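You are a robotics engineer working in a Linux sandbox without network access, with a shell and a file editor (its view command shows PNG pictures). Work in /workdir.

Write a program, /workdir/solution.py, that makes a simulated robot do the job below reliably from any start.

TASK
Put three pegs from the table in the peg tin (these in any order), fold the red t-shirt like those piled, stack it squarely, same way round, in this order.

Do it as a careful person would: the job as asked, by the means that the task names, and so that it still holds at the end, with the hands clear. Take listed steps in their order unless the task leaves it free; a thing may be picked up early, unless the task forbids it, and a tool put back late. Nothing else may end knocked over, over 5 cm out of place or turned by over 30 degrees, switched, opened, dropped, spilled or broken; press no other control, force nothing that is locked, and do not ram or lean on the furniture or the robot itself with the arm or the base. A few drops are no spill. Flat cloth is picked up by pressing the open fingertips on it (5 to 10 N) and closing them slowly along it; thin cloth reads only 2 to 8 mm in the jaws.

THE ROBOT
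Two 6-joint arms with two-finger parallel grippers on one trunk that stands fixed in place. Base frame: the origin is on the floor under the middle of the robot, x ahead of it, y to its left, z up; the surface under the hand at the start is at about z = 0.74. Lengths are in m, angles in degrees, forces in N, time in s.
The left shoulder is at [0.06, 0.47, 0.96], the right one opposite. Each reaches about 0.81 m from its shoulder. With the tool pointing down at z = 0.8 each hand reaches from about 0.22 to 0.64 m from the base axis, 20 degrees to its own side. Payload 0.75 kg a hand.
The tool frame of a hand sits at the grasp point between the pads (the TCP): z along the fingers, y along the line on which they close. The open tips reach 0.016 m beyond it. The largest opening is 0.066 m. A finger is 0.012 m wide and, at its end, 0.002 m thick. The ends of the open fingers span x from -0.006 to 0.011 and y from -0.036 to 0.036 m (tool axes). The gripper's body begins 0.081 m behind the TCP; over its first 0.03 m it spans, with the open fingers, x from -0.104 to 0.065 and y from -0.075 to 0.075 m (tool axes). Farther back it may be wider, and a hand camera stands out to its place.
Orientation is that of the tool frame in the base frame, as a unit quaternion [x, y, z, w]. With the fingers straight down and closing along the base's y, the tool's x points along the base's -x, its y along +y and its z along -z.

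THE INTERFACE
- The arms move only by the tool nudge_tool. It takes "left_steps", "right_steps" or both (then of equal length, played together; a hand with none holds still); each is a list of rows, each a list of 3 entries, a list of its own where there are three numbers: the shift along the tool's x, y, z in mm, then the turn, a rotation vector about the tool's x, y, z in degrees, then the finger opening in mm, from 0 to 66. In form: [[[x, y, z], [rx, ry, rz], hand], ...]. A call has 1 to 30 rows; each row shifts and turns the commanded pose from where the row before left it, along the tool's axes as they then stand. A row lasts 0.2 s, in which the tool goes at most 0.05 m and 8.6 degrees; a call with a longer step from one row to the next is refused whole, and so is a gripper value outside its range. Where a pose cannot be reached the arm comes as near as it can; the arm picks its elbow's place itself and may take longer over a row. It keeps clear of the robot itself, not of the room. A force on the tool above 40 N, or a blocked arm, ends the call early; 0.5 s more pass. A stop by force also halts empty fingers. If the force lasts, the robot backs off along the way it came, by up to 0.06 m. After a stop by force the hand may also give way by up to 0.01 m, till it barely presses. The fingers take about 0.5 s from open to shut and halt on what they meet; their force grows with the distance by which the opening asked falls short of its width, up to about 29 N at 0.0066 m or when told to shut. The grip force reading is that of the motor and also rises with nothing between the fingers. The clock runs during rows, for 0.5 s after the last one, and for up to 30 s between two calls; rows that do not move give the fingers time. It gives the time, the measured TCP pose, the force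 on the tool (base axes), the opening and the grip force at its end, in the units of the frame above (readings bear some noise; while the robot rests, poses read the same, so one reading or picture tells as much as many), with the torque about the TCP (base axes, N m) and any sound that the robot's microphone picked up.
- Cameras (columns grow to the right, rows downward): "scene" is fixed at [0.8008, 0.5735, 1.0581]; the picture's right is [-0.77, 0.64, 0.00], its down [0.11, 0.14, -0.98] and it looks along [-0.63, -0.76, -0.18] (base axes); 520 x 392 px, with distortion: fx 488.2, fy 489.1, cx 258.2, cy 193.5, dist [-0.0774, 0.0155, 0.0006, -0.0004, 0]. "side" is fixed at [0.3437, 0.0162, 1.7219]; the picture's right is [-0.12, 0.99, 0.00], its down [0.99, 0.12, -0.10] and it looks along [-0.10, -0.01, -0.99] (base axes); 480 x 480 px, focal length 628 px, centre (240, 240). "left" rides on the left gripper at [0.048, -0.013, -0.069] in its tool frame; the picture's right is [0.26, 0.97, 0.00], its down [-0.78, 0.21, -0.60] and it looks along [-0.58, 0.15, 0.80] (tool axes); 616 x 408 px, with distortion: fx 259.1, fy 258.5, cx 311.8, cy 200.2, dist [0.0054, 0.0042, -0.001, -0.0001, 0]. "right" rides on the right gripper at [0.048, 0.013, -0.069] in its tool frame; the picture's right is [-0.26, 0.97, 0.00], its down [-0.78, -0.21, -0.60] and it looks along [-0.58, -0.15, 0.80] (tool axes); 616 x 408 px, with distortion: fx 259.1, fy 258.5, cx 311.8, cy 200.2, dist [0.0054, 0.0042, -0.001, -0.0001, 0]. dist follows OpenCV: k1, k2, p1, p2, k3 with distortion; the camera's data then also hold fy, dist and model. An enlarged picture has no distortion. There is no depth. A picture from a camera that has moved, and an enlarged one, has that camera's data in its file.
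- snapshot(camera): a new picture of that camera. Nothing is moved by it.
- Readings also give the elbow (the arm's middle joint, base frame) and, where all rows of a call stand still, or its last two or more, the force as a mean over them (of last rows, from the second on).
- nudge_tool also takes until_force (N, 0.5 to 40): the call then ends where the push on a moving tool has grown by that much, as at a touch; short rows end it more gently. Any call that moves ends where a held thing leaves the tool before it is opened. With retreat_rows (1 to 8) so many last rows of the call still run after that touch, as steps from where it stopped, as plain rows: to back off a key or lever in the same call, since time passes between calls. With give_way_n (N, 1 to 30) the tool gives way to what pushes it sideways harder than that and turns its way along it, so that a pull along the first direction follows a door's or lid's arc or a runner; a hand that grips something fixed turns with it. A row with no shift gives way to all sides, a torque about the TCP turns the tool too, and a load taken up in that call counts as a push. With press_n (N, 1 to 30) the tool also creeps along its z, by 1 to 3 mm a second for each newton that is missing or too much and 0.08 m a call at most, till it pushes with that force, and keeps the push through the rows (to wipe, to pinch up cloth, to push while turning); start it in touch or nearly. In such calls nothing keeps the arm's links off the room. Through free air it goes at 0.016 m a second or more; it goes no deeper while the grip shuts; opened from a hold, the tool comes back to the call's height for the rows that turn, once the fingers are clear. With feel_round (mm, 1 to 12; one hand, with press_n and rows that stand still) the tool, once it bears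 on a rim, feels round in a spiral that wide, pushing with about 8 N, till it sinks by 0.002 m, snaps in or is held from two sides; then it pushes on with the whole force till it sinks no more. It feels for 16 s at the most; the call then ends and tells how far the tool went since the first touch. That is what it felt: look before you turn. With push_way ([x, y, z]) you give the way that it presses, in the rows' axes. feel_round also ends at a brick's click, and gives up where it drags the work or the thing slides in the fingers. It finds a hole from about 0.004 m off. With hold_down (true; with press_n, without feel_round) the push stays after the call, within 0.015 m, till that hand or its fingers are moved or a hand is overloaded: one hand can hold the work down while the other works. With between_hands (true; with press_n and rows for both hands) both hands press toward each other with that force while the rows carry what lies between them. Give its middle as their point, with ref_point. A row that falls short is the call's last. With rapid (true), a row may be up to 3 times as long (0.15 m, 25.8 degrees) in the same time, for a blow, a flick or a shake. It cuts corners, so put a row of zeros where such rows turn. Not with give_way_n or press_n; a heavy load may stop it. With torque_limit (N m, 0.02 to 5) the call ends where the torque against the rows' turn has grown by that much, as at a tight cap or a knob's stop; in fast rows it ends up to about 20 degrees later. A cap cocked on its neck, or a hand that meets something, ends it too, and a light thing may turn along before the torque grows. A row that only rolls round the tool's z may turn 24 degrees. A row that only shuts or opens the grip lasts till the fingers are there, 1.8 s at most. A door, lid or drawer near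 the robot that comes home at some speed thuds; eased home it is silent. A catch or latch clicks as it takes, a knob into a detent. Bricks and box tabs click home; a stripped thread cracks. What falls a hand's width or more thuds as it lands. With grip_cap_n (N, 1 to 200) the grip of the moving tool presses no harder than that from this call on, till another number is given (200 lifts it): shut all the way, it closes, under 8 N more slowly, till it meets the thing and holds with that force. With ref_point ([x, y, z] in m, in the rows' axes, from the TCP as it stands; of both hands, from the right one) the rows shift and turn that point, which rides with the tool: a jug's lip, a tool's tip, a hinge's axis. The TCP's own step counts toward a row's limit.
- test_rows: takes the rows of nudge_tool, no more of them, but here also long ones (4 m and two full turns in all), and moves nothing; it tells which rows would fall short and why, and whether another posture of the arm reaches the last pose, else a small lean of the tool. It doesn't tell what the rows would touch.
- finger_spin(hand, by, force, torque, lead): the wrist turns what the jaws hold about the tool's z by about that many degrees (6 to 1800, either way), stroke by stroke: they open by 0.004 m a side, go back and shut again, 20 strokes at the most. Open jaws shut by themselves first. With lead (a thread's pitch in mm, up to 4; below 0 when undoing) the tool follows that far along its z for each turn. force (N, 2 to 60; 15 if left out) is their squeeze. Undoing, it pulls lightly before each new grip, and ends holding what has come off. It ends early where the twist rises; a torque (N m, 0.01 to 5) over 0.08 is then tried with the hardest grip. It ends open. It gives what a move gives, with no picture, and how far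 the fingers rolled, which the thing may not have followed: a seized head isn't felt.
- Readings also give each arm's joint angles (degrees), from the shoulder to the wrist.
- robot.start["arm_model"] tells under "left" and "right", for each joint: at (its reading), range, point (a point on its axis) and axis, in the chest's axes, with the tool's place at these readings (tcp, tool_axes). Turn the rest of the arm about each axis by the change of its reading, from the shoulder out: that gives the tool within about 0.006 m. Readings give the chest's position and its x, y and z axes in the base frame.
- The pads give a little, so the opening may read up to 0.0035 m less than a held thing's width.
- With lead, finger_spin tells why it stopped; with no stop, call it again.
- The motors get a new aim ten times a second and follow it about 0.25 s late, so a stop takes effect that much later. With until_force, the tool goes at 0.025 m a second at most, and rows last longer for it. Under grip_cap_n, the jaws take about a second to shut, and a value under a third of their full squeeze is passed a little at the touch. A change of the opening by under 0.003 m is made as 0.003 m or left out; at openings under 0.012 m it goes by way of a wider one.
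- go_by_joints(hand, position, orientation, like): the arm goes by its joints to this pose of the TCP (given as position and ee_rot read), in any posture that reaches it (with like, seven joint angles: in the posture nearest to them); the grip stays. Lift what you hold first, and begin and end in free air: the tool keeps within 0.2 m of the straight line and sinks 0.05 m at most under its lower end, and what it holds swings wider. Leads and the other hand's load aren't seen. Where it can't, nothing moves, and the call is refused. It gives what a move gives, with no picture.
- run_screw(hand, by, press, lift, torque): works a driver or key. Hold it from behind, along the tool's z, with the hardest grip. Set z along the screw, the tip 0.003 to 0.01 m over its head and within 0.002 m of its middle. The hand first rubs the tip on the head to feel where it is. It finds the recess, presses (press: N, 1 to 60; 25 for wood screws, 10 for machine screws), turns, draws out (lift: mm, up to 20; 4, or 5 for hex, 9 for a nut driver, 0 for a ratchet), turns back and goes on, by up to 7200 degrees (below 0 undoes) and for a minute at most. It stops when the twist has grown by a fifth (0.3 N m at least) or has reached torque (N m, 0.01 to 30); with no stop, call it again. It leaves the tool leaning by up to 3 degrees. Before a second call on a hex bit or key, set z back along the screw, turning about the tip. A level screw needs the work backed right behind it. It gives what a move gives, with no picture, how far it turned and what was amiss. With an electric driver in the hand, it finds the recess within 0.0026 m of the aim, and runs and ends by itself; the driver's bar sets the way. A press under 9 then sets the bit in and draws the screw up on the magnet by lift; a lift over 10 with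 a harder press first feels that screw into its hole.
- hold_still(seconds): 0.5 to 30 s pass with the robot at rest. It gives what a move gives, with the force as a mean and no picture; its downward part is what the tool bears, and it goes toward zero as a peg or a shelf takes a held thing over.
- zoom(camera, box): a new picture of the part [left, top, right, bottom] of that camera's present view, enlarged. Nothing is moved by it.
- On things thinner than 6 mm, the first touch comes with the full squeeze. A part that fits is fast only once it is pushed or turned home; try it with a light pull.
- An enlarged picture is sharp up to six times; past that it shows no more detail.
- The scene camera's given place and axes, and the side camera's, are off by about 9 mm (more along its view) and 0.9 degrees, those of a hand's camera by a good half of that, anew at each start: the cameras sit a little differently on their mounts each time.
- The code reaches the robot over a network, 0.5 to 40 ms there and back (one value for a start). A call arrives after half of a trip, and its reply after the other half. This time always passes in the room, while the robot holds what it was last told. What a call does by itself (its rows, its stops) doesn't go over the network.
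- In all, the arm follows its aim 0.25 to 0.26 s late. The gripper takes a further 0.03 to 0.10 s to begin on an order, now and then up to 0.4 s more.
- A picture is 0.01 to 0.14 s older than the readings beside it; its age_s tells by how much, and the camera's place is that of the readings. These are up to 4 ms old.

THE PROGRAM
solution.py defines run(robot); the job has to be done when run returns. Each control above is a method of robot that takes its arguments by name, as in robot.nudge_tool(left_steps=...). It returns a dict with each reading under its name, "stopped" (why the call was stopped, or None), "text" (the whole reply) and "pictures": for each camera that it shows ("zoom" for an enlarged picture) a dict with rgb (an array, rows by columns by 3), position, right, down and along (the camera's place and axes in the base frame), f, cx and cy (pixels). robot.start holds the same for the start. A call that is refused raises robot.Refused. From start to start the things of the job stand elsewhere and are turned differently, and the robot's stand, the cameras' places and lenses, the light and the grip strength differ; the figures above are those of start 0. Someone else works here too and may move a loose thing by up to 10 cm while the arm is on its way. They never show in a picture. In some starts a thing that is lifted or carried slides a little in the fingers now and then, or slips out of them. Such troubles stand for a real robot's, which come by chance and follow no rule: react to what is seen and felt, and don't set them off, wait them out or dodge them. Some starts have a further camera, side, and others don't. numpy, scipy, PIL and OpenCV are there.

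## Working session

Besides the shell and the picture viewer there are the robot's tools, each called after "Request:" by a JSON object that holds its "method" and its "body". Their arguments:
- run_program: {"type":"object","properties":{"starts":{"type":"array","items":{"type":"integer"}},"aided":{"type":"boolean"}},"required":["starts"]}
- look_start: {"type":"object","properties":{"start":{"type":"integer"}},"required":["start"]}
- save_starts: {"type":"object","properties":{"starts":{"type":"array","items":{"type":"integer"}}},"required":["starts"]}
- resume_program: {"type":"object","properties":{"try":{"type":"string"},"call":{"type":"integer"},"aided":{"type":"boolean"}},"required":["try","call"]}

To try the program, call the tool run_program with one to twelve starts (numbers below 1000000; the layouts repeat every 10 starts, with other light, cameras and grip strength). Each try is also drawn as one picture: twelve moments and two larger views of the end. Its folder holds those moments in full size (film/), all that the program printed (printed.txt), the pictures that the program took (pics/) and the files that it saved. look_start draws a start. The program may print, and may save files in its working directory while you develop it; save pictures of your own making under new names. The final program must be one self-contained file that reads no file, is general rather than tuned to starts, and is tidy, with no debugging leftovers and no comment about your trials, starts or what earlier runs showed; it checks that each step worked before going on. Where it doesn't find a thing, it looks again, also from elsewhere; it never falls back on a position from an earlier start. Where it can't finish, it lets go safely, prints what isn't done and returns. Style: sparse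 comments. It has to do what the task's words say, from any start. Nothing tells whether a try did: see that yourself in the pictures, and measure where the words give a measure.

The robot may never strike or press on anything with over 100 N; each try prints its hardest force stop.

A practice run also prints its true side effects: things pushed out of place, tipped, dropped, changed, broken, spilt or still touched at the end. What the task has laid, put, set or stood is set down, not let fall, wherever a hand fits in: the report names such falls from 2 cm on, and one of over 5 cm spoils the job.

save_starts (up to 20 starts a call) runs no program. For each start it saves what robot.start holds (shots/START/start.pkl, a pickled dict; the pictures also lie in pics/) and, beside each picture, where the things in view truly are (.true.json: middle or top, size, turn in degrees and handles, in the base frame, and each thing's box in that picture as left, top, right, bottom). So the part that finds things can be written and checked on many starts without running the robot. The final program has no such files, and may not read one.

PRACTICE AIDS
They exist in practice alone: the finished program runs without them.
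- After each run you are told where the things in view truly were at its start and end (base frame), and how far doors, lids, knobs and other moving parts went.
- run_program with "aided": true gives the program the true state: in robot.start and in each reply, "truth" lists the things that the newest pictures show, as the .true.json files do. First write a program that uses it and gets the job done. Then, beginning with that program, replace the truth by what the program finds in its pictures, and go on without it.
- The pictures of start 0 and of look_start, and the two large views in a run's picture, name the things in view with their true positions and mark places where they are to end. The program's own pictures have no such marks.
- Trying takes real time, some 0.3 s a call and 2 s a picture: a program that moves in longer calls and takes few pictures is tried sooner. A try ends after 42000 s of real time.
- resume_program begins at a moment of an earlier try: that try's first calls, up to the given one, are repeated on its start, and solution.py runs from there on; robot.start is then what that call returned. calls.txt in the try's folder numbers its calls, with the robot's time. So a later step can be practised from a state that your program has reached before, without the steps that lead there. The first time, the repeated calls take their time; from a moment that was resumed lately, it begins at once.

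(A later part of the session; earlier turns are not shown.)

```bash
cd /workdir && wc -l src/*.py && cat src/a_core.py
```

```text
  328 src/a_core.py
  363 src/b_vision.py
  419 src/c_pegs.py
  589 src/d_shirt.py
   44 src/e_run.py
 1743 total
"""Puts the pegs in the tin, then folds the red t-shirt and stacks it on the pile.

A pose is [x, y, z, yaw, lean_x, lean_y] of the point between the fingertips. With yaw 0 the
fingers close along y; the lean (degrees) is the way they point off the vertical.
A place is [x, y, angle] of a thing on the table.
"""
import cv2
import numpy as np
from scipy import ndimage
from scipy.optimize import minimize
from scipy.spatial.distance import cdist
from scipy.spatial.transform import Rotation

HANDS = ("left", "right")
SIDE = {"left": 1, "right": -1}
TABLE = 0.74
TIP = np.array([0.002, 0.0, 0.016])
DOWN = np.diag([-1.0, 1.0, -1.0])
UP = np.array([0.0, 0.0, 1.0, 0.0, 0.0, 0.0])
OPEN = 66.0
BASE_EDGE = 0.245


class GiveUp(Exception):
    pass


def norm(v):
    return np.linalg.norm(v, axis=-1)


def unit(v):
    return v / norm(v)


def way(degrees):
    return np.stack([np.cos(np.radians(degrees)), np.sin(np.radians(degrees))], -1)


def bearing(v):
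    return np.degrees(np.arctan2(v[..., 1], v[..., 0]))


def wrap(angle, about=0.0, period=360.0):
    return (angle - about + period / 2) % period - period / 2 + about


def spin(vector):
    return cv2.Rodrigues(np.asarray(vector, float))[0]


def to_table(place, points):
    c, s = way(place[2])
    return np.asarray(points, float) @ [[c, s], [-s, c]] + place[:2]


def to_thing(place, points):
    c, s = way(place[2])
    return (np.asarray(points, float) - place[:2]) @ [[c, -s], [s, c]]


def pose(xy, z, yaw, lean=0.0, toward=None):
    return np.r_[xy[0], xy[1], z, yaw, lean * way(yaw if toward is None else toward)]


def raised(p, z):
    return np.r_[p[:2], z, p[3:]]


def shifted(p, xy, up=0.0):
    return p + np.r_[xy[0], xy[1], up, 0, 0, 0]


def frame(p):
    """The TCP and the tool's axes for a pose."""
    axes = spin(np.radians([p[5], -p[4], 0])) @ spin([0, 0, np.radians(p[3])]) @ DOWN
    return p[:3] - axes @ TIP, axes


def backed(p, height):
    """The pose drawn back along its fingers, by that height."""
    along = frame(p)[1][:, 2]
    return shifted(p, height * along[:2] / along[2], height)


def dip(p, opening):
    """How far the lowest corner of the fingertips lies under the pose."""
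    across, along, _ = frame(p)[1][2]
    return (0.0085 * abs(across) + opening / 2 * abs(along)) * UP


def base_lean(p):
    """How far ahead a hand may lean at that pose before its body meets the robot's base."""
    room = p[0] - BASE_EDGE - 0.015 * abs(way(p[3])[1]) + 0.35 * max(p[2] - 0.75, 0) + max(p[2] - 0.87, 0)
    return np.degrees(np.arcsin(np.clip(room / 0.1, -0.6, 1)))


def hand_body(p):
    """Points in the body of a hand at that pose: its fingers' rail, and its cameras."""
    rail = np.mgrid[-0.03:0.03:3j, -0.075:0.075:7j, -0.14:-0.08:3j].reshape(3, -1)
    cameras = np.mgrid[-0.104:0.065:8j, -0.025:0.025:3j, -0.14:-0.08:3j].reshape(3, -1)
    tcp, axes = frame(p)
    return tcp + np.c_[rail, cameras].T @ axes.T


def hand_gap(first, second):
    return cdist(hand_body(first), hand_body(second)).min()


def off_table(p):
    return hand_body(raised(p, max(p[2], TABLE)))[:, 2].min() > TABLE + 0.004


# ---------------------------------------------------------------- arms

class Arm:
    """An arm's geometry, with the offsets of its six joints and of its camera's mount."""

    def __init__(self, name, start):
        model = start["arm_model"][name]
        points = np.array(model["point"])
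        self.shoulder = points[1] + start["chest position"]
        self.upper = norm(points[3] - points[1])
        self.fore = norm(points[5] - points[3])
        self.hand = norm(model["tcp"] - points[5])
        self.offsets = np.zeros(12)

    def heading(self, xy):
        return bearing(np.asarray(xy)[..., :2] - self.shoulder[:2])

    def radius(self, xy):
        return norm(np.asarray(xy)[..., :2] - self.shoulder[:2])

    def joints(self, tcp, axes):
        """A point on each joint's axis, and the axes."""
        wrist = tcp - self.hand * axes[:, 2]
        reach = wrist - self.shoulder
        across = unit(np.cross([0, 0, 1], reach))
        cosine = (self.upper ** 2 + reach @ reach - self.fore ** 2) / (2 * self.upper * norm(reach))
        elbow = self.shoulder + self.upper * spin(-across * np.arccos(min(cosine, 1))) @ unit(reach)
        fore = unit(wrist - elbow)
        bend = np.cross(fore, axes[:, 2])
        bend = unit(bend * np.sign(bend @ across) + 0.02 * across)
        return (np.array([self.shoulder, self.shoulder, elbow, wrist, wrist, wrist]),
                np.array([[0, 0, 1], across, across, fore, bend, axes[:, 2]]))

    def bend(self, tcp, axes, sign=1):
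        """The turn and shift that take the hand from as read to as it is (or back, with -1)."""
        turn, shift = np.eye(3), np.zeros(3)
        for point, axis, angle in zip(*self.joints(tcp, axes), sign * self.offsets):
            step = spin(axis * angle)
            turn, shift = turn @ step, turn @ (point - step @ point) + shift
        return turn, shift

    def command(self, p):
        tcp, axes = frame(p)
        turn, shift = self.bend(tcp, axes, -1)
        return turn @ tcp + shift, turn @ axes

    def true_pose(self, tcp, axes):
        turn, shift = self.bend(tcp, axes)
        tcp, axes = turn @ tcp + shift, turn @ axes
        lean = np.degrees(np.arccos(min(-axes[2, 2], 1))) * way(bearing(axes[:, 2]))
        upright = spin(np.radians([-lean[1], lean[0], 0])) @ axes
        yaw = wrap(bearing(-upright[:, 0]), self.heading(tcp - self.hand * axes[:, 2]))
        return np.r_[tcp + axes @ TIP, yaw, lean]

    def reaches(self, p, margin=0.008):
        tcp, axes = self.command(p)
        (_, _, elbow, wrist, _, _), (_, _, _, fore, bend, along) = self.joints(tcp, axes)
        return (norm(wrist - self.shoulder) < self.upper + self.fore - 0.002 - margin
                and elbow[2] - self.shoulder[2] > self.upper * np.cos(np.radians(79))
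                and fore @ along > np.cos(np.radians(122))
                and bend @ axes[:, 1] > np.cos(np.radians(166))
                and abs(p[3] - self.heading(wrist)) < 170)

    def wrist_bend(self, p):
        """How far the hand is bent down from the forearm; near 0 the wrist would have to flip over."""
        _, (_, across, _, fore, _, along) = self.joints(*self.command(p))
        return np.degrees(np.arctan2(np.cross(fore, along) @ across, fore @ along))

    def leaning(self, xy, z, yaw, least=0, most=46, toward=None):
        """The most upright pose there that is in reach, or None."""
        poses = (pose(xy, z, yaw, lean, toward) for lean in range(int(least), most, 2))
        return next((p for p in poses if self.reaches(p - 0.012 * UP, 0.014)), None)

    def eased(self, p):
        """The pose, leant and drawn in as far as is needed to reach it and to keep off the robot's base."""
        p, out = np.r_[p[:4], min(p[4], base_lean(p)), p[5]], way(self.heading(p))
        leant = (p + np.r_[-short * out, 0, 0, lean * out]
                 for short in (0, 0.006, 0.012, 0.02, 0.03) for lean in range(0, 90, 2))
        return next((q for q in leant if self.reaches(q) and off_table(q)), p)

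    def stance(self, wish, slack=0):
        """The pose in reach that is most like the one wished for, with the fingertips nearly level."""
        turn, ahead, aside = np.mgrid[-slack:slack + 1:10, -48:49:3, -30:31:3].reshape(3, -1)
        yaw = wish[3] + turn
        lean = ahead[:, None] * way(yaw) + aside[:, None] * way(yaw + 90)
        poses = np.c_[np.tile(wish[:3], (len(yaw), 1)), yaw, lean]
        wrists = wish[:2] - 0.2 * np.radians(lean)
        for k in np.argsort(0.4 * abs(turn) + norm(lean - wish[4:]) + 1.5 * abs(aside), kind="stable"):
            if (self.radius(wrists[k]) < self.upper + self.fore + 0.01 and lean[k, 0] <= base_lean(poses[k])
                    and self.reaches(poses[k] - 0.01 * UP, 0.012)):
                return poses[k]
        return self.eased(wish)


def leg(poses=None, grip=None, speed=0.22, rows=1):
    """A part of a move: the poses and openings to end with, by hand."""
    return poses or {}, grip or {}, speed, rows


class Body:
    """Moves the hands between true poses and takes their pictures."""

    def __init__(self, robot):
        self.robot = robot
        self.now = robot.start
        self.arm = {h: Arm(h, robot.start) for h in HANDS}
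        self.sent = {h: self.reading(h) for h in HANDS}
        self.grip = {h: OPEN for h in HANDS}

    def reading(self, hand):
        return (np.array(self.now[hand + "_position"]),
                Rotation.from_quat(self.now[hand + "_ee_rot"]).as_matrix())

    def at(self, hand):
        return self.arm[hand].true_pose(*self.reading(hand))

    def aim(self, hand):
        return self.arm[hand].true_pose(*self.sent[hand])

    def width(self, hand):
        return self.now[hand + "_gripper_width"]

    def lag(self, hand):
        """What must be added to a pose to make up for the joints' friction, going on as last moved."""
        return np.r_[np.clip((self.aim(hand) - self.at(hand))[:3], -0.025, 0.025), 0, 0, 0]

    def plan(self, legs, stride=1):
        """For each hand that moves, its rows, each with the command that it ends at."""
        hands = [h for h in HANDS if any(h in poses or h in grip for poses, grip, _, _ in legs)]
        aim = {h: self.aim(h) for h in hands}
        sent, opening = dict(self.sent), dict(self.grip)
        plan = {h: [] for h in hands}
        for poses, grip, speed, count in legs:
            goal = {h: self.arm[h].eased(poses[h]) if h in poses else aim[h] for h in hands}
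            for h in hands:
                change = goal[h] - aim[h]
                count = max(count, norm(change[:3]) / (0.2 * speed * stride))
                count = max(count, norm(change[3:]) / (7.8 * stride))
            count = int(np.ceil(count))
            for h in hands:
                widths = np.linspace(opening[h], grip.get(h, opening[h]), count + 1)
                for p, width in zip(np.linspace(aim[h], goal[h], count + 1)[1:], widths[1:]):
                    (was, axes), (tcp, new) = sent[h], self.arm[h].command(p)
                    shift = 1000 * (tcp - was) @ axes
                    turn = np.degrees(Rotation.from_matrix(axes.T @ new).as_rotvec())
                    if stride == 1:
                        shift *= min(1, 49.5 / (norm(shift) + 1e-9))
                        turn *= min(1, 8.5 / (norm(turn) + 1e-9))
                    sent[h] = was + axes @ shift / 1000, axes @ spin(np.radians(turn))
                    plan[h].append(([shift.tolist(), turn.tolist(), float(width)], sent[h]))
                aim[h], opening[h] = goal[h], widths[-1]
        return plan

    def can(self, *legs):
        rows = {h + "_steps": [row for row, _ in rows][:30] for h, rows in self.plan(legs, 4).items()}
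        try:
            return "fall short" not in self.robot.test_rows(**rows)["text"]
        except self.robot.Refused:
            return False

    def move(self, *legs, **options):
        """Plays the legs; False if the move was stopped or fell short."""
        plan = self.plan(legs)
        for first in range(0, len(next(iter(plan.values()))), 30):
            part = {h: rows[first:first + 30] for h, rows in plan.items()}
            try:
                self.now = self.robot.nudge_tool(
                    **{h + "_steps": [row for row, _ in rows] for h, rows in part.items()}, **options)
            except self.robot.Refused:
                return False
            arrived = not self.now["stopped"] and "out of reach" not in self.now["text"]
            for h, rows in part.items():
                (_, _, self.grip[h]), self.sent[h] = rows[-1]
                (tcp, axes), (aim, wanted) = self.reading(h), self.sent[h]
                arrived &= norm(tcp - aim) < 0.06 and np.trace(axes.T @ wanted) > 2.97
            if not arrived:
                for h in part:
                    self.sent[h] = self.reading(h)
                    if self.width(h) > 0.025:
                        self.grip[h] = min(1000 * self.width(h), OPEN)
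                return False
        return True

    def detour(self, starts, goals):
        """Poses to go by where the hands would else pass too near each other, or None."""
        pairs = np.linspace([starts[h] for h in HANDS], [goals[h] for h in HANDS], 9)[1:-1]
        left, right = min(pairs, key=lambda pair: hand_gap(*pair))
        if hand_gap(left, right) > 0.04:
            return None
        for gap in np.arange(0.015, 0.1, 0.015):
            apart = np.r_[gap * unit((left - right)[:2]), 0, 0, 0, 0]
            if hand_gap(left + apart, right - apart) > 0.06:
                break
        return {"left": left + apart, "right": right - apart}

    def travel(self, poses, grip=None, height=TABLE + 0.1):
        """Goes to the poses, keeping the fingertips above that height on the way."""
        starts = {h: raised(self.aim(h), max(height * (h in poses), self.aim(h)[2])) for h in HANDS}
        goals = {h: raised(p, max(height, p[2])) for h, p in poses.items()}
        legs = []
        if any(self.aim(h)[2] < height - 0.01 for h in poses):
            legs.append(leg({h: starts[h] for h in poses}))
        via = self.detour(starts, {**starts, **goals})
        if via:
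            legs.append(leg(via))
        legs.append(leg({**starts, **goals} if via else goals, grip))
        if any(p[2] < height for p in poses.values()):
            legs.append(leg(poses))
        return self.move(*legs)

    def look(self, hands=HANDS):
        return [View(self.robot.snapshot(camera=h)["pictures"][h], self.arm[h], self.reading(h))
                for h in hands]
```

```bash
cd /workdir && cat src/c_pegs.py
```

```text
# ---------------------------------------------------------------- the table's things

TOUR = [{"left": (0.26, 0.15, 1.07, 0, -8), "right": (0.26, -0.15, 1.07, 0, -8)},
        {"left": (0.33, 0.28, 1.00, -65, 0), "right": (0.30, -0.42, 1.04, 0, -15)},
        {"left": (0.47, 0.16, 1.00, -90, 5), "right": (0.46, -0.36, 1.03, 60, 0)},
        {"left": (0.42, 0.12, 0.95, -30, 0), "right": (0.40, -0.20, 1.00, -45, 0)},
        {"left": (0.30, 0.24, 1.08, -30, -12), "right": (0.42, -0.26, 1.03, 15, -18)}]
OVERVIEW = {"left": (0.27, 0.11, 1.07, 0, -8), "right": (0.27, -0.23, 1.07, 0, -8)}


class Room:
    """The robot and what it knows of the table."""

    def __init__(self, robot):
        self.body = Body(robot)
        self.table = self.pile = self.pile_home = self.tin = self.tin_view = self.tin_home = None
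        self.pegs = []
        self.skew = np.zeros(3)

    def survey(self):
        body = self.body
        body.move(leg(grip=dict.fromkeys(HANDS, OPEN), rows=2))
        views = body.look()
        for shift in (0, 0.06, -0.03):
            for stop in TOUR:
                body.move(leg({h: pose((x + shift, y), z - abs(shift), yaw, lean)
                               for h, (x, y, z, yaw, lean) in stop.items()}, dict.fromkeys(HANDS, OPEN)))
                views += body.look()
            if calibrate(list(body.arm.values()), views):
                self.table = find_table(views)
                self.pile = find_pile(views, self.table)
                self.tin = find_tin(views, self.table)
                if self.pile is not None and self.tin is not None:
                    self.pegs = find_pegs(views, self.tin, self.free())
                    return
            views = views[-4:]
        raise GiveUp("the tin and the pile weren't found")

    def free(self):
        return self.table & ~grow(self.pile.mask, 9)

    def lookout(self, hand, xy, turn=0.0):
        """A pose from which the hand's camera sees that spot between the open fingers."""
        arm = self.body.arm[hand]
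        yaw = arm.heading(xy) + turn
        for back in np.arange(0.1, 0.6, 0.03):
            lean = np.clip(np.degrees(np.arctan2(back, 0.33)) - 32, -15, 20)
            p = pose(xy[:2] - back * way(yaw), TABLE + 0.28, yaw, lean)
            p[0] = max(p[0], 0.25)
            if arm.reaches(p):
                break
        return p

    def stand_by(self, xy):
        """A pose for the left hand from which it watches the right one work."""
        place = np.array([0.3 + 0.4 * max(xy[0] - 0.3, 0), max(xy[1] + 0.3, 0.17)])
        return pose(place, TABLE + 0.3, bearing(xy[:2] - place), 0)

    def look_from(self, poses):
        self.body.travel(poses, {h: OPEN for h in poses if self.body.grip[h] > 0})
        return self.body.look()

    def look_at(self, xy, turn):
        return self.look_from({"right": self.lookout("right", xy, turn), "left": self.stand_by(xy)})

    def update_tin(self, views):
        tin = find_tin(views, self.table & (norm(SPOTS - self.tin[:2]) < 0.16))
        if tin is not None:
            self.tin = np.r_[tin[:2], wrap(tin[2], self.tin[2], 180)]
        return tin is not None

    def seek_tin(self):
        views = []
        for turn in (0, -40, 40):
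            before = self.tin
            views += self.look_at(self.tin, turn)
            self.tin_view = views[-2]
            if self.update_tin(views) and (norm(self.tin[:2] - before[:2]) < 0.02 or turn):
                return views
        self.survey()
        return views

    # ------------------------------------------------------------ pegs

    def stow_pegs(self, count=3):
        self.seek_tin()
        spare = max(len(self.pegs) - count, 0)
        slots, missed, checked = [], [], False
        for _ in range(6 * count):
            if not self.pegs or len(slots) >= count and len(self.pegs) <= spare:
                if checked:
                    break
                self.seek_pegs(thorough=len(slots) < count)
                checked = True
                continue
            peg = min(self.pegs, key=lambda p: (sum(norm(p[:2] - m[:2]) < 0.03 for m in missed),
                                                -self.finger_room(p), norm(p[:2] - self.tin[:2])))
            self.pegs = [p for p in self.pegs if p is not peg]
            held, checked = self.pick_peg(peg, norm(self.peg_slot(slots)[0][4:])), False
            if held is None or not self.place_peg(held, slots):
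                missed.append(peg)
                self.seek_pegs()
                self.pegs = [p for p in self.pegs if sum(norm(p[:2] - m[:2]) < 0.03 for m in missed) < 4]
        return len(slots) >= count and len(self.pegs) <= spare or checked and not self.pegs and bool(missed)

    def seek_pegs(self, thorough=False):
        views = self.seek_tin()
        for stop in TOUR if thorough else [OVERVIEW]:
            views += self.look_from({h: pose((x, y), z, yaw, lean) for h, (x, y, z, yaw, lean) in stop.items()})
        self.pegs = find_pegs(views, self.tin, self.free())

    def finger_room(self, peg):
        fingers = to_table(peg, [[0, 0.02], [0, -0.02]])
        gaps = [-box_depth(to_thing(p, fingers), *PEG[:2]).max() for p in self.pegs if p is not peg]
        return min(gaps + [-box_depth(to_thing(self.tin, fingers), *TIN[:2]).max() - 0.01, 0.015])

    def peg_slot(self, taken):
        """The best pose to let a peg go in, and its place in the tin, beside those taken."""
        arm, inner = self.body.arm["right"], TIN[:2] - 0.01
        body = lattice(PEG[0], PEG[1], 0.018)
        best = -np.inf, None, None
        for angle in range(0, 360, 15):
            yaw = wrap(self.tin[2] + angle)
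            least = arm.leaning(self.tin[:2] - 0.02 * way(yaw), TIN_FLOOR + 0.01, yaw)
            if least is None or abs(wrap(yaw - arm.heading(self.tin))) > 100:
                continue
            for xy in lattice(0.048, 0.048, 0.008):
                slot = np.r_[xy, angle]
                points = to_table(slot, body)
                score = min(box_depth(points, *inner).min(), 0.012)
                for other in taken:
                    score -= 0.3 * max(box_depth(to_thing(other, points), *PEG[:2]).max() + 0.004, 0)
                    score -= 0.3 * max(0.022 - norm(other[:2] - xy), 0)
                if len(taken) < 2:
                    score += 0.15 * min(abs(to_thing(slot, [0, 0])[1]), 0.021)
                if score < best[0]:
                    continue
                p = arm.leaning(to_table(self.tin, xy), TIN_FLOOR + 0.01, yaw, norm(least[4:]))
                if p is not None:
                    lean = norm(p[4:])
                    back = 0.028 * np.tan(np.radians(lean)) + 0.01
                    fingers = to_table(slot, [[-back, 0.024], [-back, -0.024], [0.01, 0.024], [0.01, -0.024]])
                    score += min(box_depth(fingers, *inner).min() - 0.004, 0) - 0.0002 * lean
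                    if score > best[0]:
                        best = score, p, slot
        if best[1] is None:
            raise GiveUp("the tin is out of reach")
        return best[1:]

    def peg_grip(self, peg, lean):
        """A clear pose to take the peg in, leaning as nearly as may be as it will over the tin."""
        arm = self.body.arm["right"]
        yaw = wrap(peg[2], arm.heading(peg), 180)
        for margin, out, most in ((0.008, 0, 25), (0.02, 0, 15), (0.035, 0.004, 5),
                                  (0.035, 0.01, 0), (0.035, 0.016, 0)):
            leans = np.linspace(min(lean, most), 0, 8)
            wishes = [pose(peg[:2] - [margin, 0], TABLE + 0.006, yaw, ahead) for ahead in leans]
            wish = next((p for p in wishes if arm.wrist_bend(p) > 12), wishes[-1])
            p = shifted(arm.stance(wish), (margin + out, 0))
            p[2] = TABLE + 0.005 - 0.0002 * abs(p[4:] @ way(p[3] + 90))
            lower = shifted(p + dip(p, 0.036), (-0.007, 0), -0.008)
            if arm.reaches(p) and self.body.can(leg({"right": backed(lower, 0.1)}), leg({"right": lower})):
                return p
        return None

    def aim_at_peg(self, peg, grip):
        """Looks from close above till the peg lies still; gives the pose to take it in, or None."""
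        body = self.body
        body.travel({"right": backed(grip, 0.075), "left": self.stand_by(self.tin)}, {"right": OPEN})
        for look in range(4):
            seen = find_pegs(body.look(["right"]), self.tin, self.free(), peg)
            if not seen or abs(wrap(seen[0][2] - grip[3], 0, 180)) > 25:
                break
            moved, peg = (seen[0] - peg)[:2], seen[0]
            grip = shifted(np.r_[grip[:3], wrap(peg[2], grip[3], 180), grip[4:]], moved)
            if look and norm(moved) < 0.005:
                return grip
            body.move(leg({"right": backed(grip, 0.06)}, rows=2))
        return None

    def pick_peg(self, peg, lean):
        """Takes the peg up, to be put in the tin with that lean; gives the lean that it is held with, or None."""
        body = self.body
        if body.aim("right")[2] < TABLE + 0.09:
            body.move(leg({"right": raised(body.aim("right"), TABLE + 0.1)}))
        grip = self.peg_grip(peg, lean)
        if grip is not None:
            grip = self.aim_at_peg(peg, grip)
        if grip is None:
            return None
        held, grip = grip[4:] @ way(grip[3]), grip + body.lag("right")
        opened, shut = grip + dip(grip, 0.036), grip + dip(grip, 0.022)
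        arrived = body.move(leg({"right": backed(opened, 0.024)}, {"right": 36}, rows=2),
                            leg({"right": opened}, speed=0.05))
        if arrived and body.at("right")[2] < TABLE + 0.017:
            body.move(leg({"right": shut}, {"right": 22}, rows=2), leg(grip={"right": 0}, rows=2), leg(rows=2),
                      leg({"right": shut + 0.04 * UP}, speed=0.1))
            if 0.009 < body.width("right") < 0.026 and (held > lean - 30 or peg[0] > 0.29):
                return held
            if body.width("right") > 0.001:
                clear = np.r_[self.clear_spot(peg), shut[2:]]
                body.move(leg({"right": clear + 0.03 * UP}, speed=0.12),
                          leg({"right": clear + 0.002 * UP}, speed=0.08))
        body.move(leg(grip={"right": 30}), leg({"right": backed(body.aim("right"), 0.04)}, speed=0.1))
        return None

    def clear_spot(self, peg):
        """Where a peg that is held awkwardly is set down to be taken anew: near by, off the robot's base."""
        taken = ~self.free() | (SPOTS[..., 0] < BASE_EDGE + 0.005) | (SPOTS[..., 1] > max(peg[1], -0.1) + 0.06)
        for place, size in [(self.tin, TIN)] + [(other, PEG) for other in self.pegs]:
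            taken |= box_depth(to_thing(place, SPOTS), *size[:2]) > 0
        return cheapest(norm(SPOTS - peg[:2]) + 5 * np.maximum(0.06 - distance_to(taken), 0))

    def place_peg(self, lean, slots):
        body = self.body
        for _ in range(3):
            goal, slot = self.peg_slot(slots)
            droop = PEG[0] / 2 * np.sin(np.radians(abs(norm(goal[4:]) - lean)))
            over = raised(goal, TABLE + TIN[2] + 0.035 + droop)
            way_there = np.linspace(body.aim("right"), over, 20)
            blocked = ((box_depth(to_thing(self.tin, way_there[:, :2]), *TIN[:2]) > -0.075)
                       | (sample(distance_to(self.pile.mask), way_there[:, :2]) < 0.075))
            rise = way_there[max(blocked.argmax() - 1, 0)]
            low = max(body.aim("right")[2], TABLE + 0.04 + droop * blocked.argmax() / 20)
            body.move(leg({"right": raised(rise, low), "left": self.stand_by(self.tin)}),
                      leg({"right": raised(rise, over[2] + 0.01)}))
            if body.width("right") < 0.009 or tin_stays(self.tin_view, *body.look(["left"]), self.tin):
                break
            self.seek_tin()
        else:
            goal, slot = self.peg_slot(slots)
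            over = raised(goal, over[2])
        body.move(leg({"right": over + 0.01 * UP}), leg({"right": over - 0.012 * UP}))
        if body.width("right") < 0.009:
            body.move(leg(grip={"right": 36}))
            return False
        goal = goal + (0.4 * droop - 0.002) * UP + body.lag("right")
        body.move(leg({"right": goal}, speed=0.06))
        body.move(leg(grip={"right": 1000 * body.width("right") + 9}), leg(rows=1),
                  leg({"right": raised(goal, TABLE + 0.11)}, speed=0.12))
        slots.append(slot)
        return True

    # ------------------------------------------------------------ the tin

    def tin_room(self, taken):
        """For each spot, the gap that the tin would leave there to what is taken."""
        half = int(norm(TIN[:2]) / 2 / CELL) + 1
        offsets = CELL * np.moveaxis(np.mgrid[-half:half + 1, -half:half + 1], 0, -1)
        shape = box_depth(to_thing([0, 0, self.tin[2]], offsets), *TIN[:2], 0.012) > 0
        return distance_to(cv2.dilate(np.uint8(taken), np.uint8(shape)) > 0)

    def park_tin(self, area):
        """Slides the tin out of that area."""
        for _ in range(3):
            self.seek_tin()
            room = self.tin_room(area)
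            if sample(room, self.tin[None, :2])[0] > 0:
                return
            if self.tin_home is None:
                self.tin_home = self.tin
            cost = (norm(SPOTS - self.tin[:2]) + 3 * np.maximum(self.body.arm["right"].radius(SPOTS) - 0.66, 0)
                    + 30 * np.maximum(0.012 - room, 0)
                    + 10 * np.maximum(0.045 - self.tin_room(self.pile.mask), 0)
                    + 50 * np.maximum(0.02 - self.tin_room(~self.table), 0))
            self.slide_tin(np.r_[cheapest(cost), self.tin[2]], self.pile.mask)

    def return_tin(self):
        for _ in range(4):
            if self.tin_home is None:
                break
            views = self.seek_tin()
            taken = self.pile.mask | outline(views, "red", self.table, TABLE + 0.02)
            if norm(self.tin[:2] - self.tin_home[:2]) < 0.02 and abs(self.tin_home[2] - self.tin[2]) < 12:
                self.tin_home = None
            elif sample(self.tin_room(taken), self.tin_home[None, :2])[0] > 0:
                self.slide_tin(self.tin_home, taken)
            else:
                break
        return self.tin_home is None

    def slide_tin(self, goal, taken):
        body, arm = self.body, self.body.arm["right"]
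        room = self.tin_room(taken)

        def route_cost(via):
            points = np.r_[np.linspace(self.tin[:2], via, 15), np.linspace(via, goal[:2], 15)]
            return (norm(via - self.tin[:2]) + norm(goal[:2] - via) + 0.1 * arm.radius(via)
                    + 20 * np.maximum(0.025 - sample(room, points), 0).mean())

        middle = (self.tin + goal) / 2
        route = [self.tin, np.r_[min(middle[:2] + lattice(0.24, 0.24, 0.02), key=route_cost), middle[2]], goal]
        grips = []
        for wall in (0, 90, 180, 270):
            out = TIN[wall % 180 // 90] / 2 - 0.002
            for along in (0, 0.015, -0.015, 0.03, -0.03):
                xy = to_table([0, 0, wall], [out, along])
                yaw = wrap(self.tin[2] + wall + 90, arm.heading(self.tin), 180) - self.tin[2]
                for lean in range(0, 42, 4):
                    poses = [pose(to_table(p, xy), TABLE + TIN[2] - 0.016, p[2] + yaw, lean) for p in route]
                    if all(arm.reaches(p) for p in poses):
                        grips.append((lean + 150 * abs(along), poses))
                        break
        if not grips:
            raise GiveUp("the tin can't be reached to move it")
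        first, via, last = min(grips, key=lambda g: g[0])[1]
        body.travel({"right": first + 0.04 * UP}, {"right": OPEN})
        before = self.tin
        if not tin_stays(self.tin_view, *body.look(["left"]), self.tin):
            return
        first = first + body.lag("right") + 0.004 * UP
        if body.move(leg({"right": first + 0.03 * UP}, {"right": 30}, rows=2), leg({"right": first}, speed=0.06)):
            body.move(leg(grip={"right": 0}, rows=3), leg(rows=2))
            if 0.001 < body.width("right") < 0.012:
                legs = [leg({"right": p + 0.003 * UP}, speed=0.12) for p in (via, last)]
                if body.move(*legs, leg({"right": last})):
                    self.tin = goal
                else:
                    self.tin = np.r_[body.at("right")[:2] + before[:2] - first[:2], before[2]]
        body.move(leg(grip={"right": 24}), leg({"right": raised(body.aim("right"), TABLE + 0.1)}, speed=0.12))

    # ------------------------------------------------------------ the pile

    def seek_pile(self):
        pile, views = self.pile, []
        for turn in (-35, 35, 0, -60):
            views += self.look_at(pile.place, turn)
            if len(views) > 2 and pile.follow(views):
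                return views
        raise GiveUp("the pile wasn't found again")

    def pile_lane(self, goal):
        """The area that the pile and the pushing hand take up on their way there."""
        corners = lattice(self.pile.length + 0.04, self.pile.width + 0.08, 0.05)
        points = np.concatenate([to_table(place, corners) for place in (self.pile.place, goal)])
        return filled(cv2.convexHull(np.float32(points))[:, 0])

    def pushes(self, places, step):
        """Pushes from the places, as rows of side, length and turn; where each ends; and its cost."""
        strokes = np.mgrid[0:360:90, step:0.58:step, -24:25:4].reshape(3, -1).T
        side, length, turn = strokes[(abs(strokes[:, 2]) <= 220 * strokes[:, 1])
                                     & ((strokes[:, 0] % 180 > 0) | (strokes[:, 1] < 0.22))].T
        xy, angle = places[..., None, :2], places[..., None, 2]
        ends = np.concatenate([xy + length[:, None] * way(angle + side + turn / 2), (angle + turn)[..., None]], -1)
        depth = np.where(side % 180, self.pile.width, self.pile.length)[:, None] / 2
        first, last = way(angle + side), way(angle + side + turn)
        stretch = np.min([np.maximum(arm.radius(xy - (depth + back) * first),
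                                     arm.radius(ends[..., :2] - (depth + back) * last))
                          for arm in self.body.arm.values() for back in (0.03, 0.09)], 0)
        awkward = ((stretch > 0.585) | ((xy - (depth + 0.03) * first)[..., 0] < BASE_EDGE)
                   | (ends[..., 0] < BASE_EDGE + 0.06))
        cost = 0.2 + length + 1.2 * length ** 2 + 0.0003 * abs(turn) / length + 10 * awkward
        return np.c_[side, length, turn], ends, cost

    def push_poses(self, start, stroke, room):
        """A hand and its poses for that push, the first just short of the pile; None if neither can."""
        pile, (side, length, turn) = self.pile, stroke
        depth = (pile.width if side % 180 else pile.length) / 2
        tips = np.array([-depth - 0.009, -0.009 * np.radians(turn) / length])
        places = [np.r_[start[:2] + t * length * way(start[2] + side + t * turn / 2), start[2] + side + t * turn]
                  for t in np.linspace(0, 1, 7)]
        taken = np.r_[to_thing([0, 0, side], lattice(pile.length, pile.width, 0.03)),
                      lattice(0.03, 0.08, 0.015) + tips - [0.025, 0]]
        gaps = [sample(room, to_table(place, taken)).min() for place in places]
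        if gaps[0] <= 0 or min(gaps) < min(0.008, gaps[0] - 0.002):
            return None
        route = [np.r_[to_table(place, tips - [0.02 * (k == 0), 0]), place[2]] for k, place in enumerate(places)]
        for lean in (22, 16, 28, 34, 10, 5, 0):
            for hand in HANDS[::-1]:
                arm = self.body.arm[hand]
                for roll in (0, 180):
                    roll = wrap(route[0][2] + roll, arm.heading(route[0])) - route[0][2]
                    poses = [pose(p, TABLE + 0.0055, p[2] + roll, lean, p[2]) for p in route]
                    if all(arm.reaches(p) and arm.wrist_bend(p) > 8 and p[4] <= base_lean(p) for p in poses):
                        return hand, poses
        return None

    def plan_push(self, start, goal, tolerance, room):
        """The first of one or two pushes that bring the pile nearer the goal: its end, hand and poses."""
        def miss(places, length=0.0):
            return 0.25 * np.maximum(norm((places - goal) / tolerance) - 0.6, 0) + 2 * np.maximum(length - 0.2, 0)

        strokes, ends, cost = self.pushes(start, 0.01)
        strokes, ends, cost = strokes[cost < 5], ends[cost < 5], cost[cost < 5]
        seconds, later, more = self.pushes(ends, 0.015)
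        cost += np.minimum(miss(ends, strokes[:, 1]), (more + miss(later, seconds[:, 1])).min(1))
        for k in np.argsort(cost)[:400]:
            push = cost[k] < miss(start) and self.push_poses(start, strokes[k], room)
            if push:
                return ends[k], *push
        return None

    def slide_pile(self, goal, tolerance, taken=False):
        """Pushes the pile to the goal with open fingertips; gives how many tolerances off it is left."""
        body, pile = self.body, self.pile
        room = distance_to(taken | (box_depth(to_thing(self.tin, SPOTS), *TIN[:2]) > 0))
        for _ in range(7):
            push = self.plan_push(pile.place - self.skew, goal - self.skew, tolerance, room)
            if push is None:
                break
            if self.pile_home is None:
                self.pile_home = pile.place
            end, hand, poses = push
            other = HANDS[hand == "left"]
            body.travel({hand: poses[0] + 0.02 * UP, other: pose((0.3, 0.3 * SIDE[other]), 1.05, 0)},
                        {hand: OPEN}, TABLE + 0.12)
            body.move(leg({hand: poses[0] + body.lag(hand)}, speed=0.08))
            for part in (poses[1:2], poses[2:4], poses[4:6], poses[6:]):
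                if not body.move(*[leg({hand: p + body.lag(hand)}, speed=0.1) for p in part]):
                    break
            here, back = body.aim(hand), np.r_[-0.02 * unit((poses[-1] - poses[-2])[:2]), 0.01, 0, 0, 0]
            body.move(leg({hand: here + back}, speed=0.1), leg({hand: here + 2 * back + 0.09 * UP}))
            pile.place = end + self.skew
            self.seek_pile()
            self.skew[2] = np.clip(pile.place[2] - end[2], -6, 6)
        return norm((pile.place - goal) / tolerance)

    def return_pile(self):
        return self.pile_home is None or self.slide_pile(self.pile_home, (0.015, 0.015, 9)) < 2.5
```

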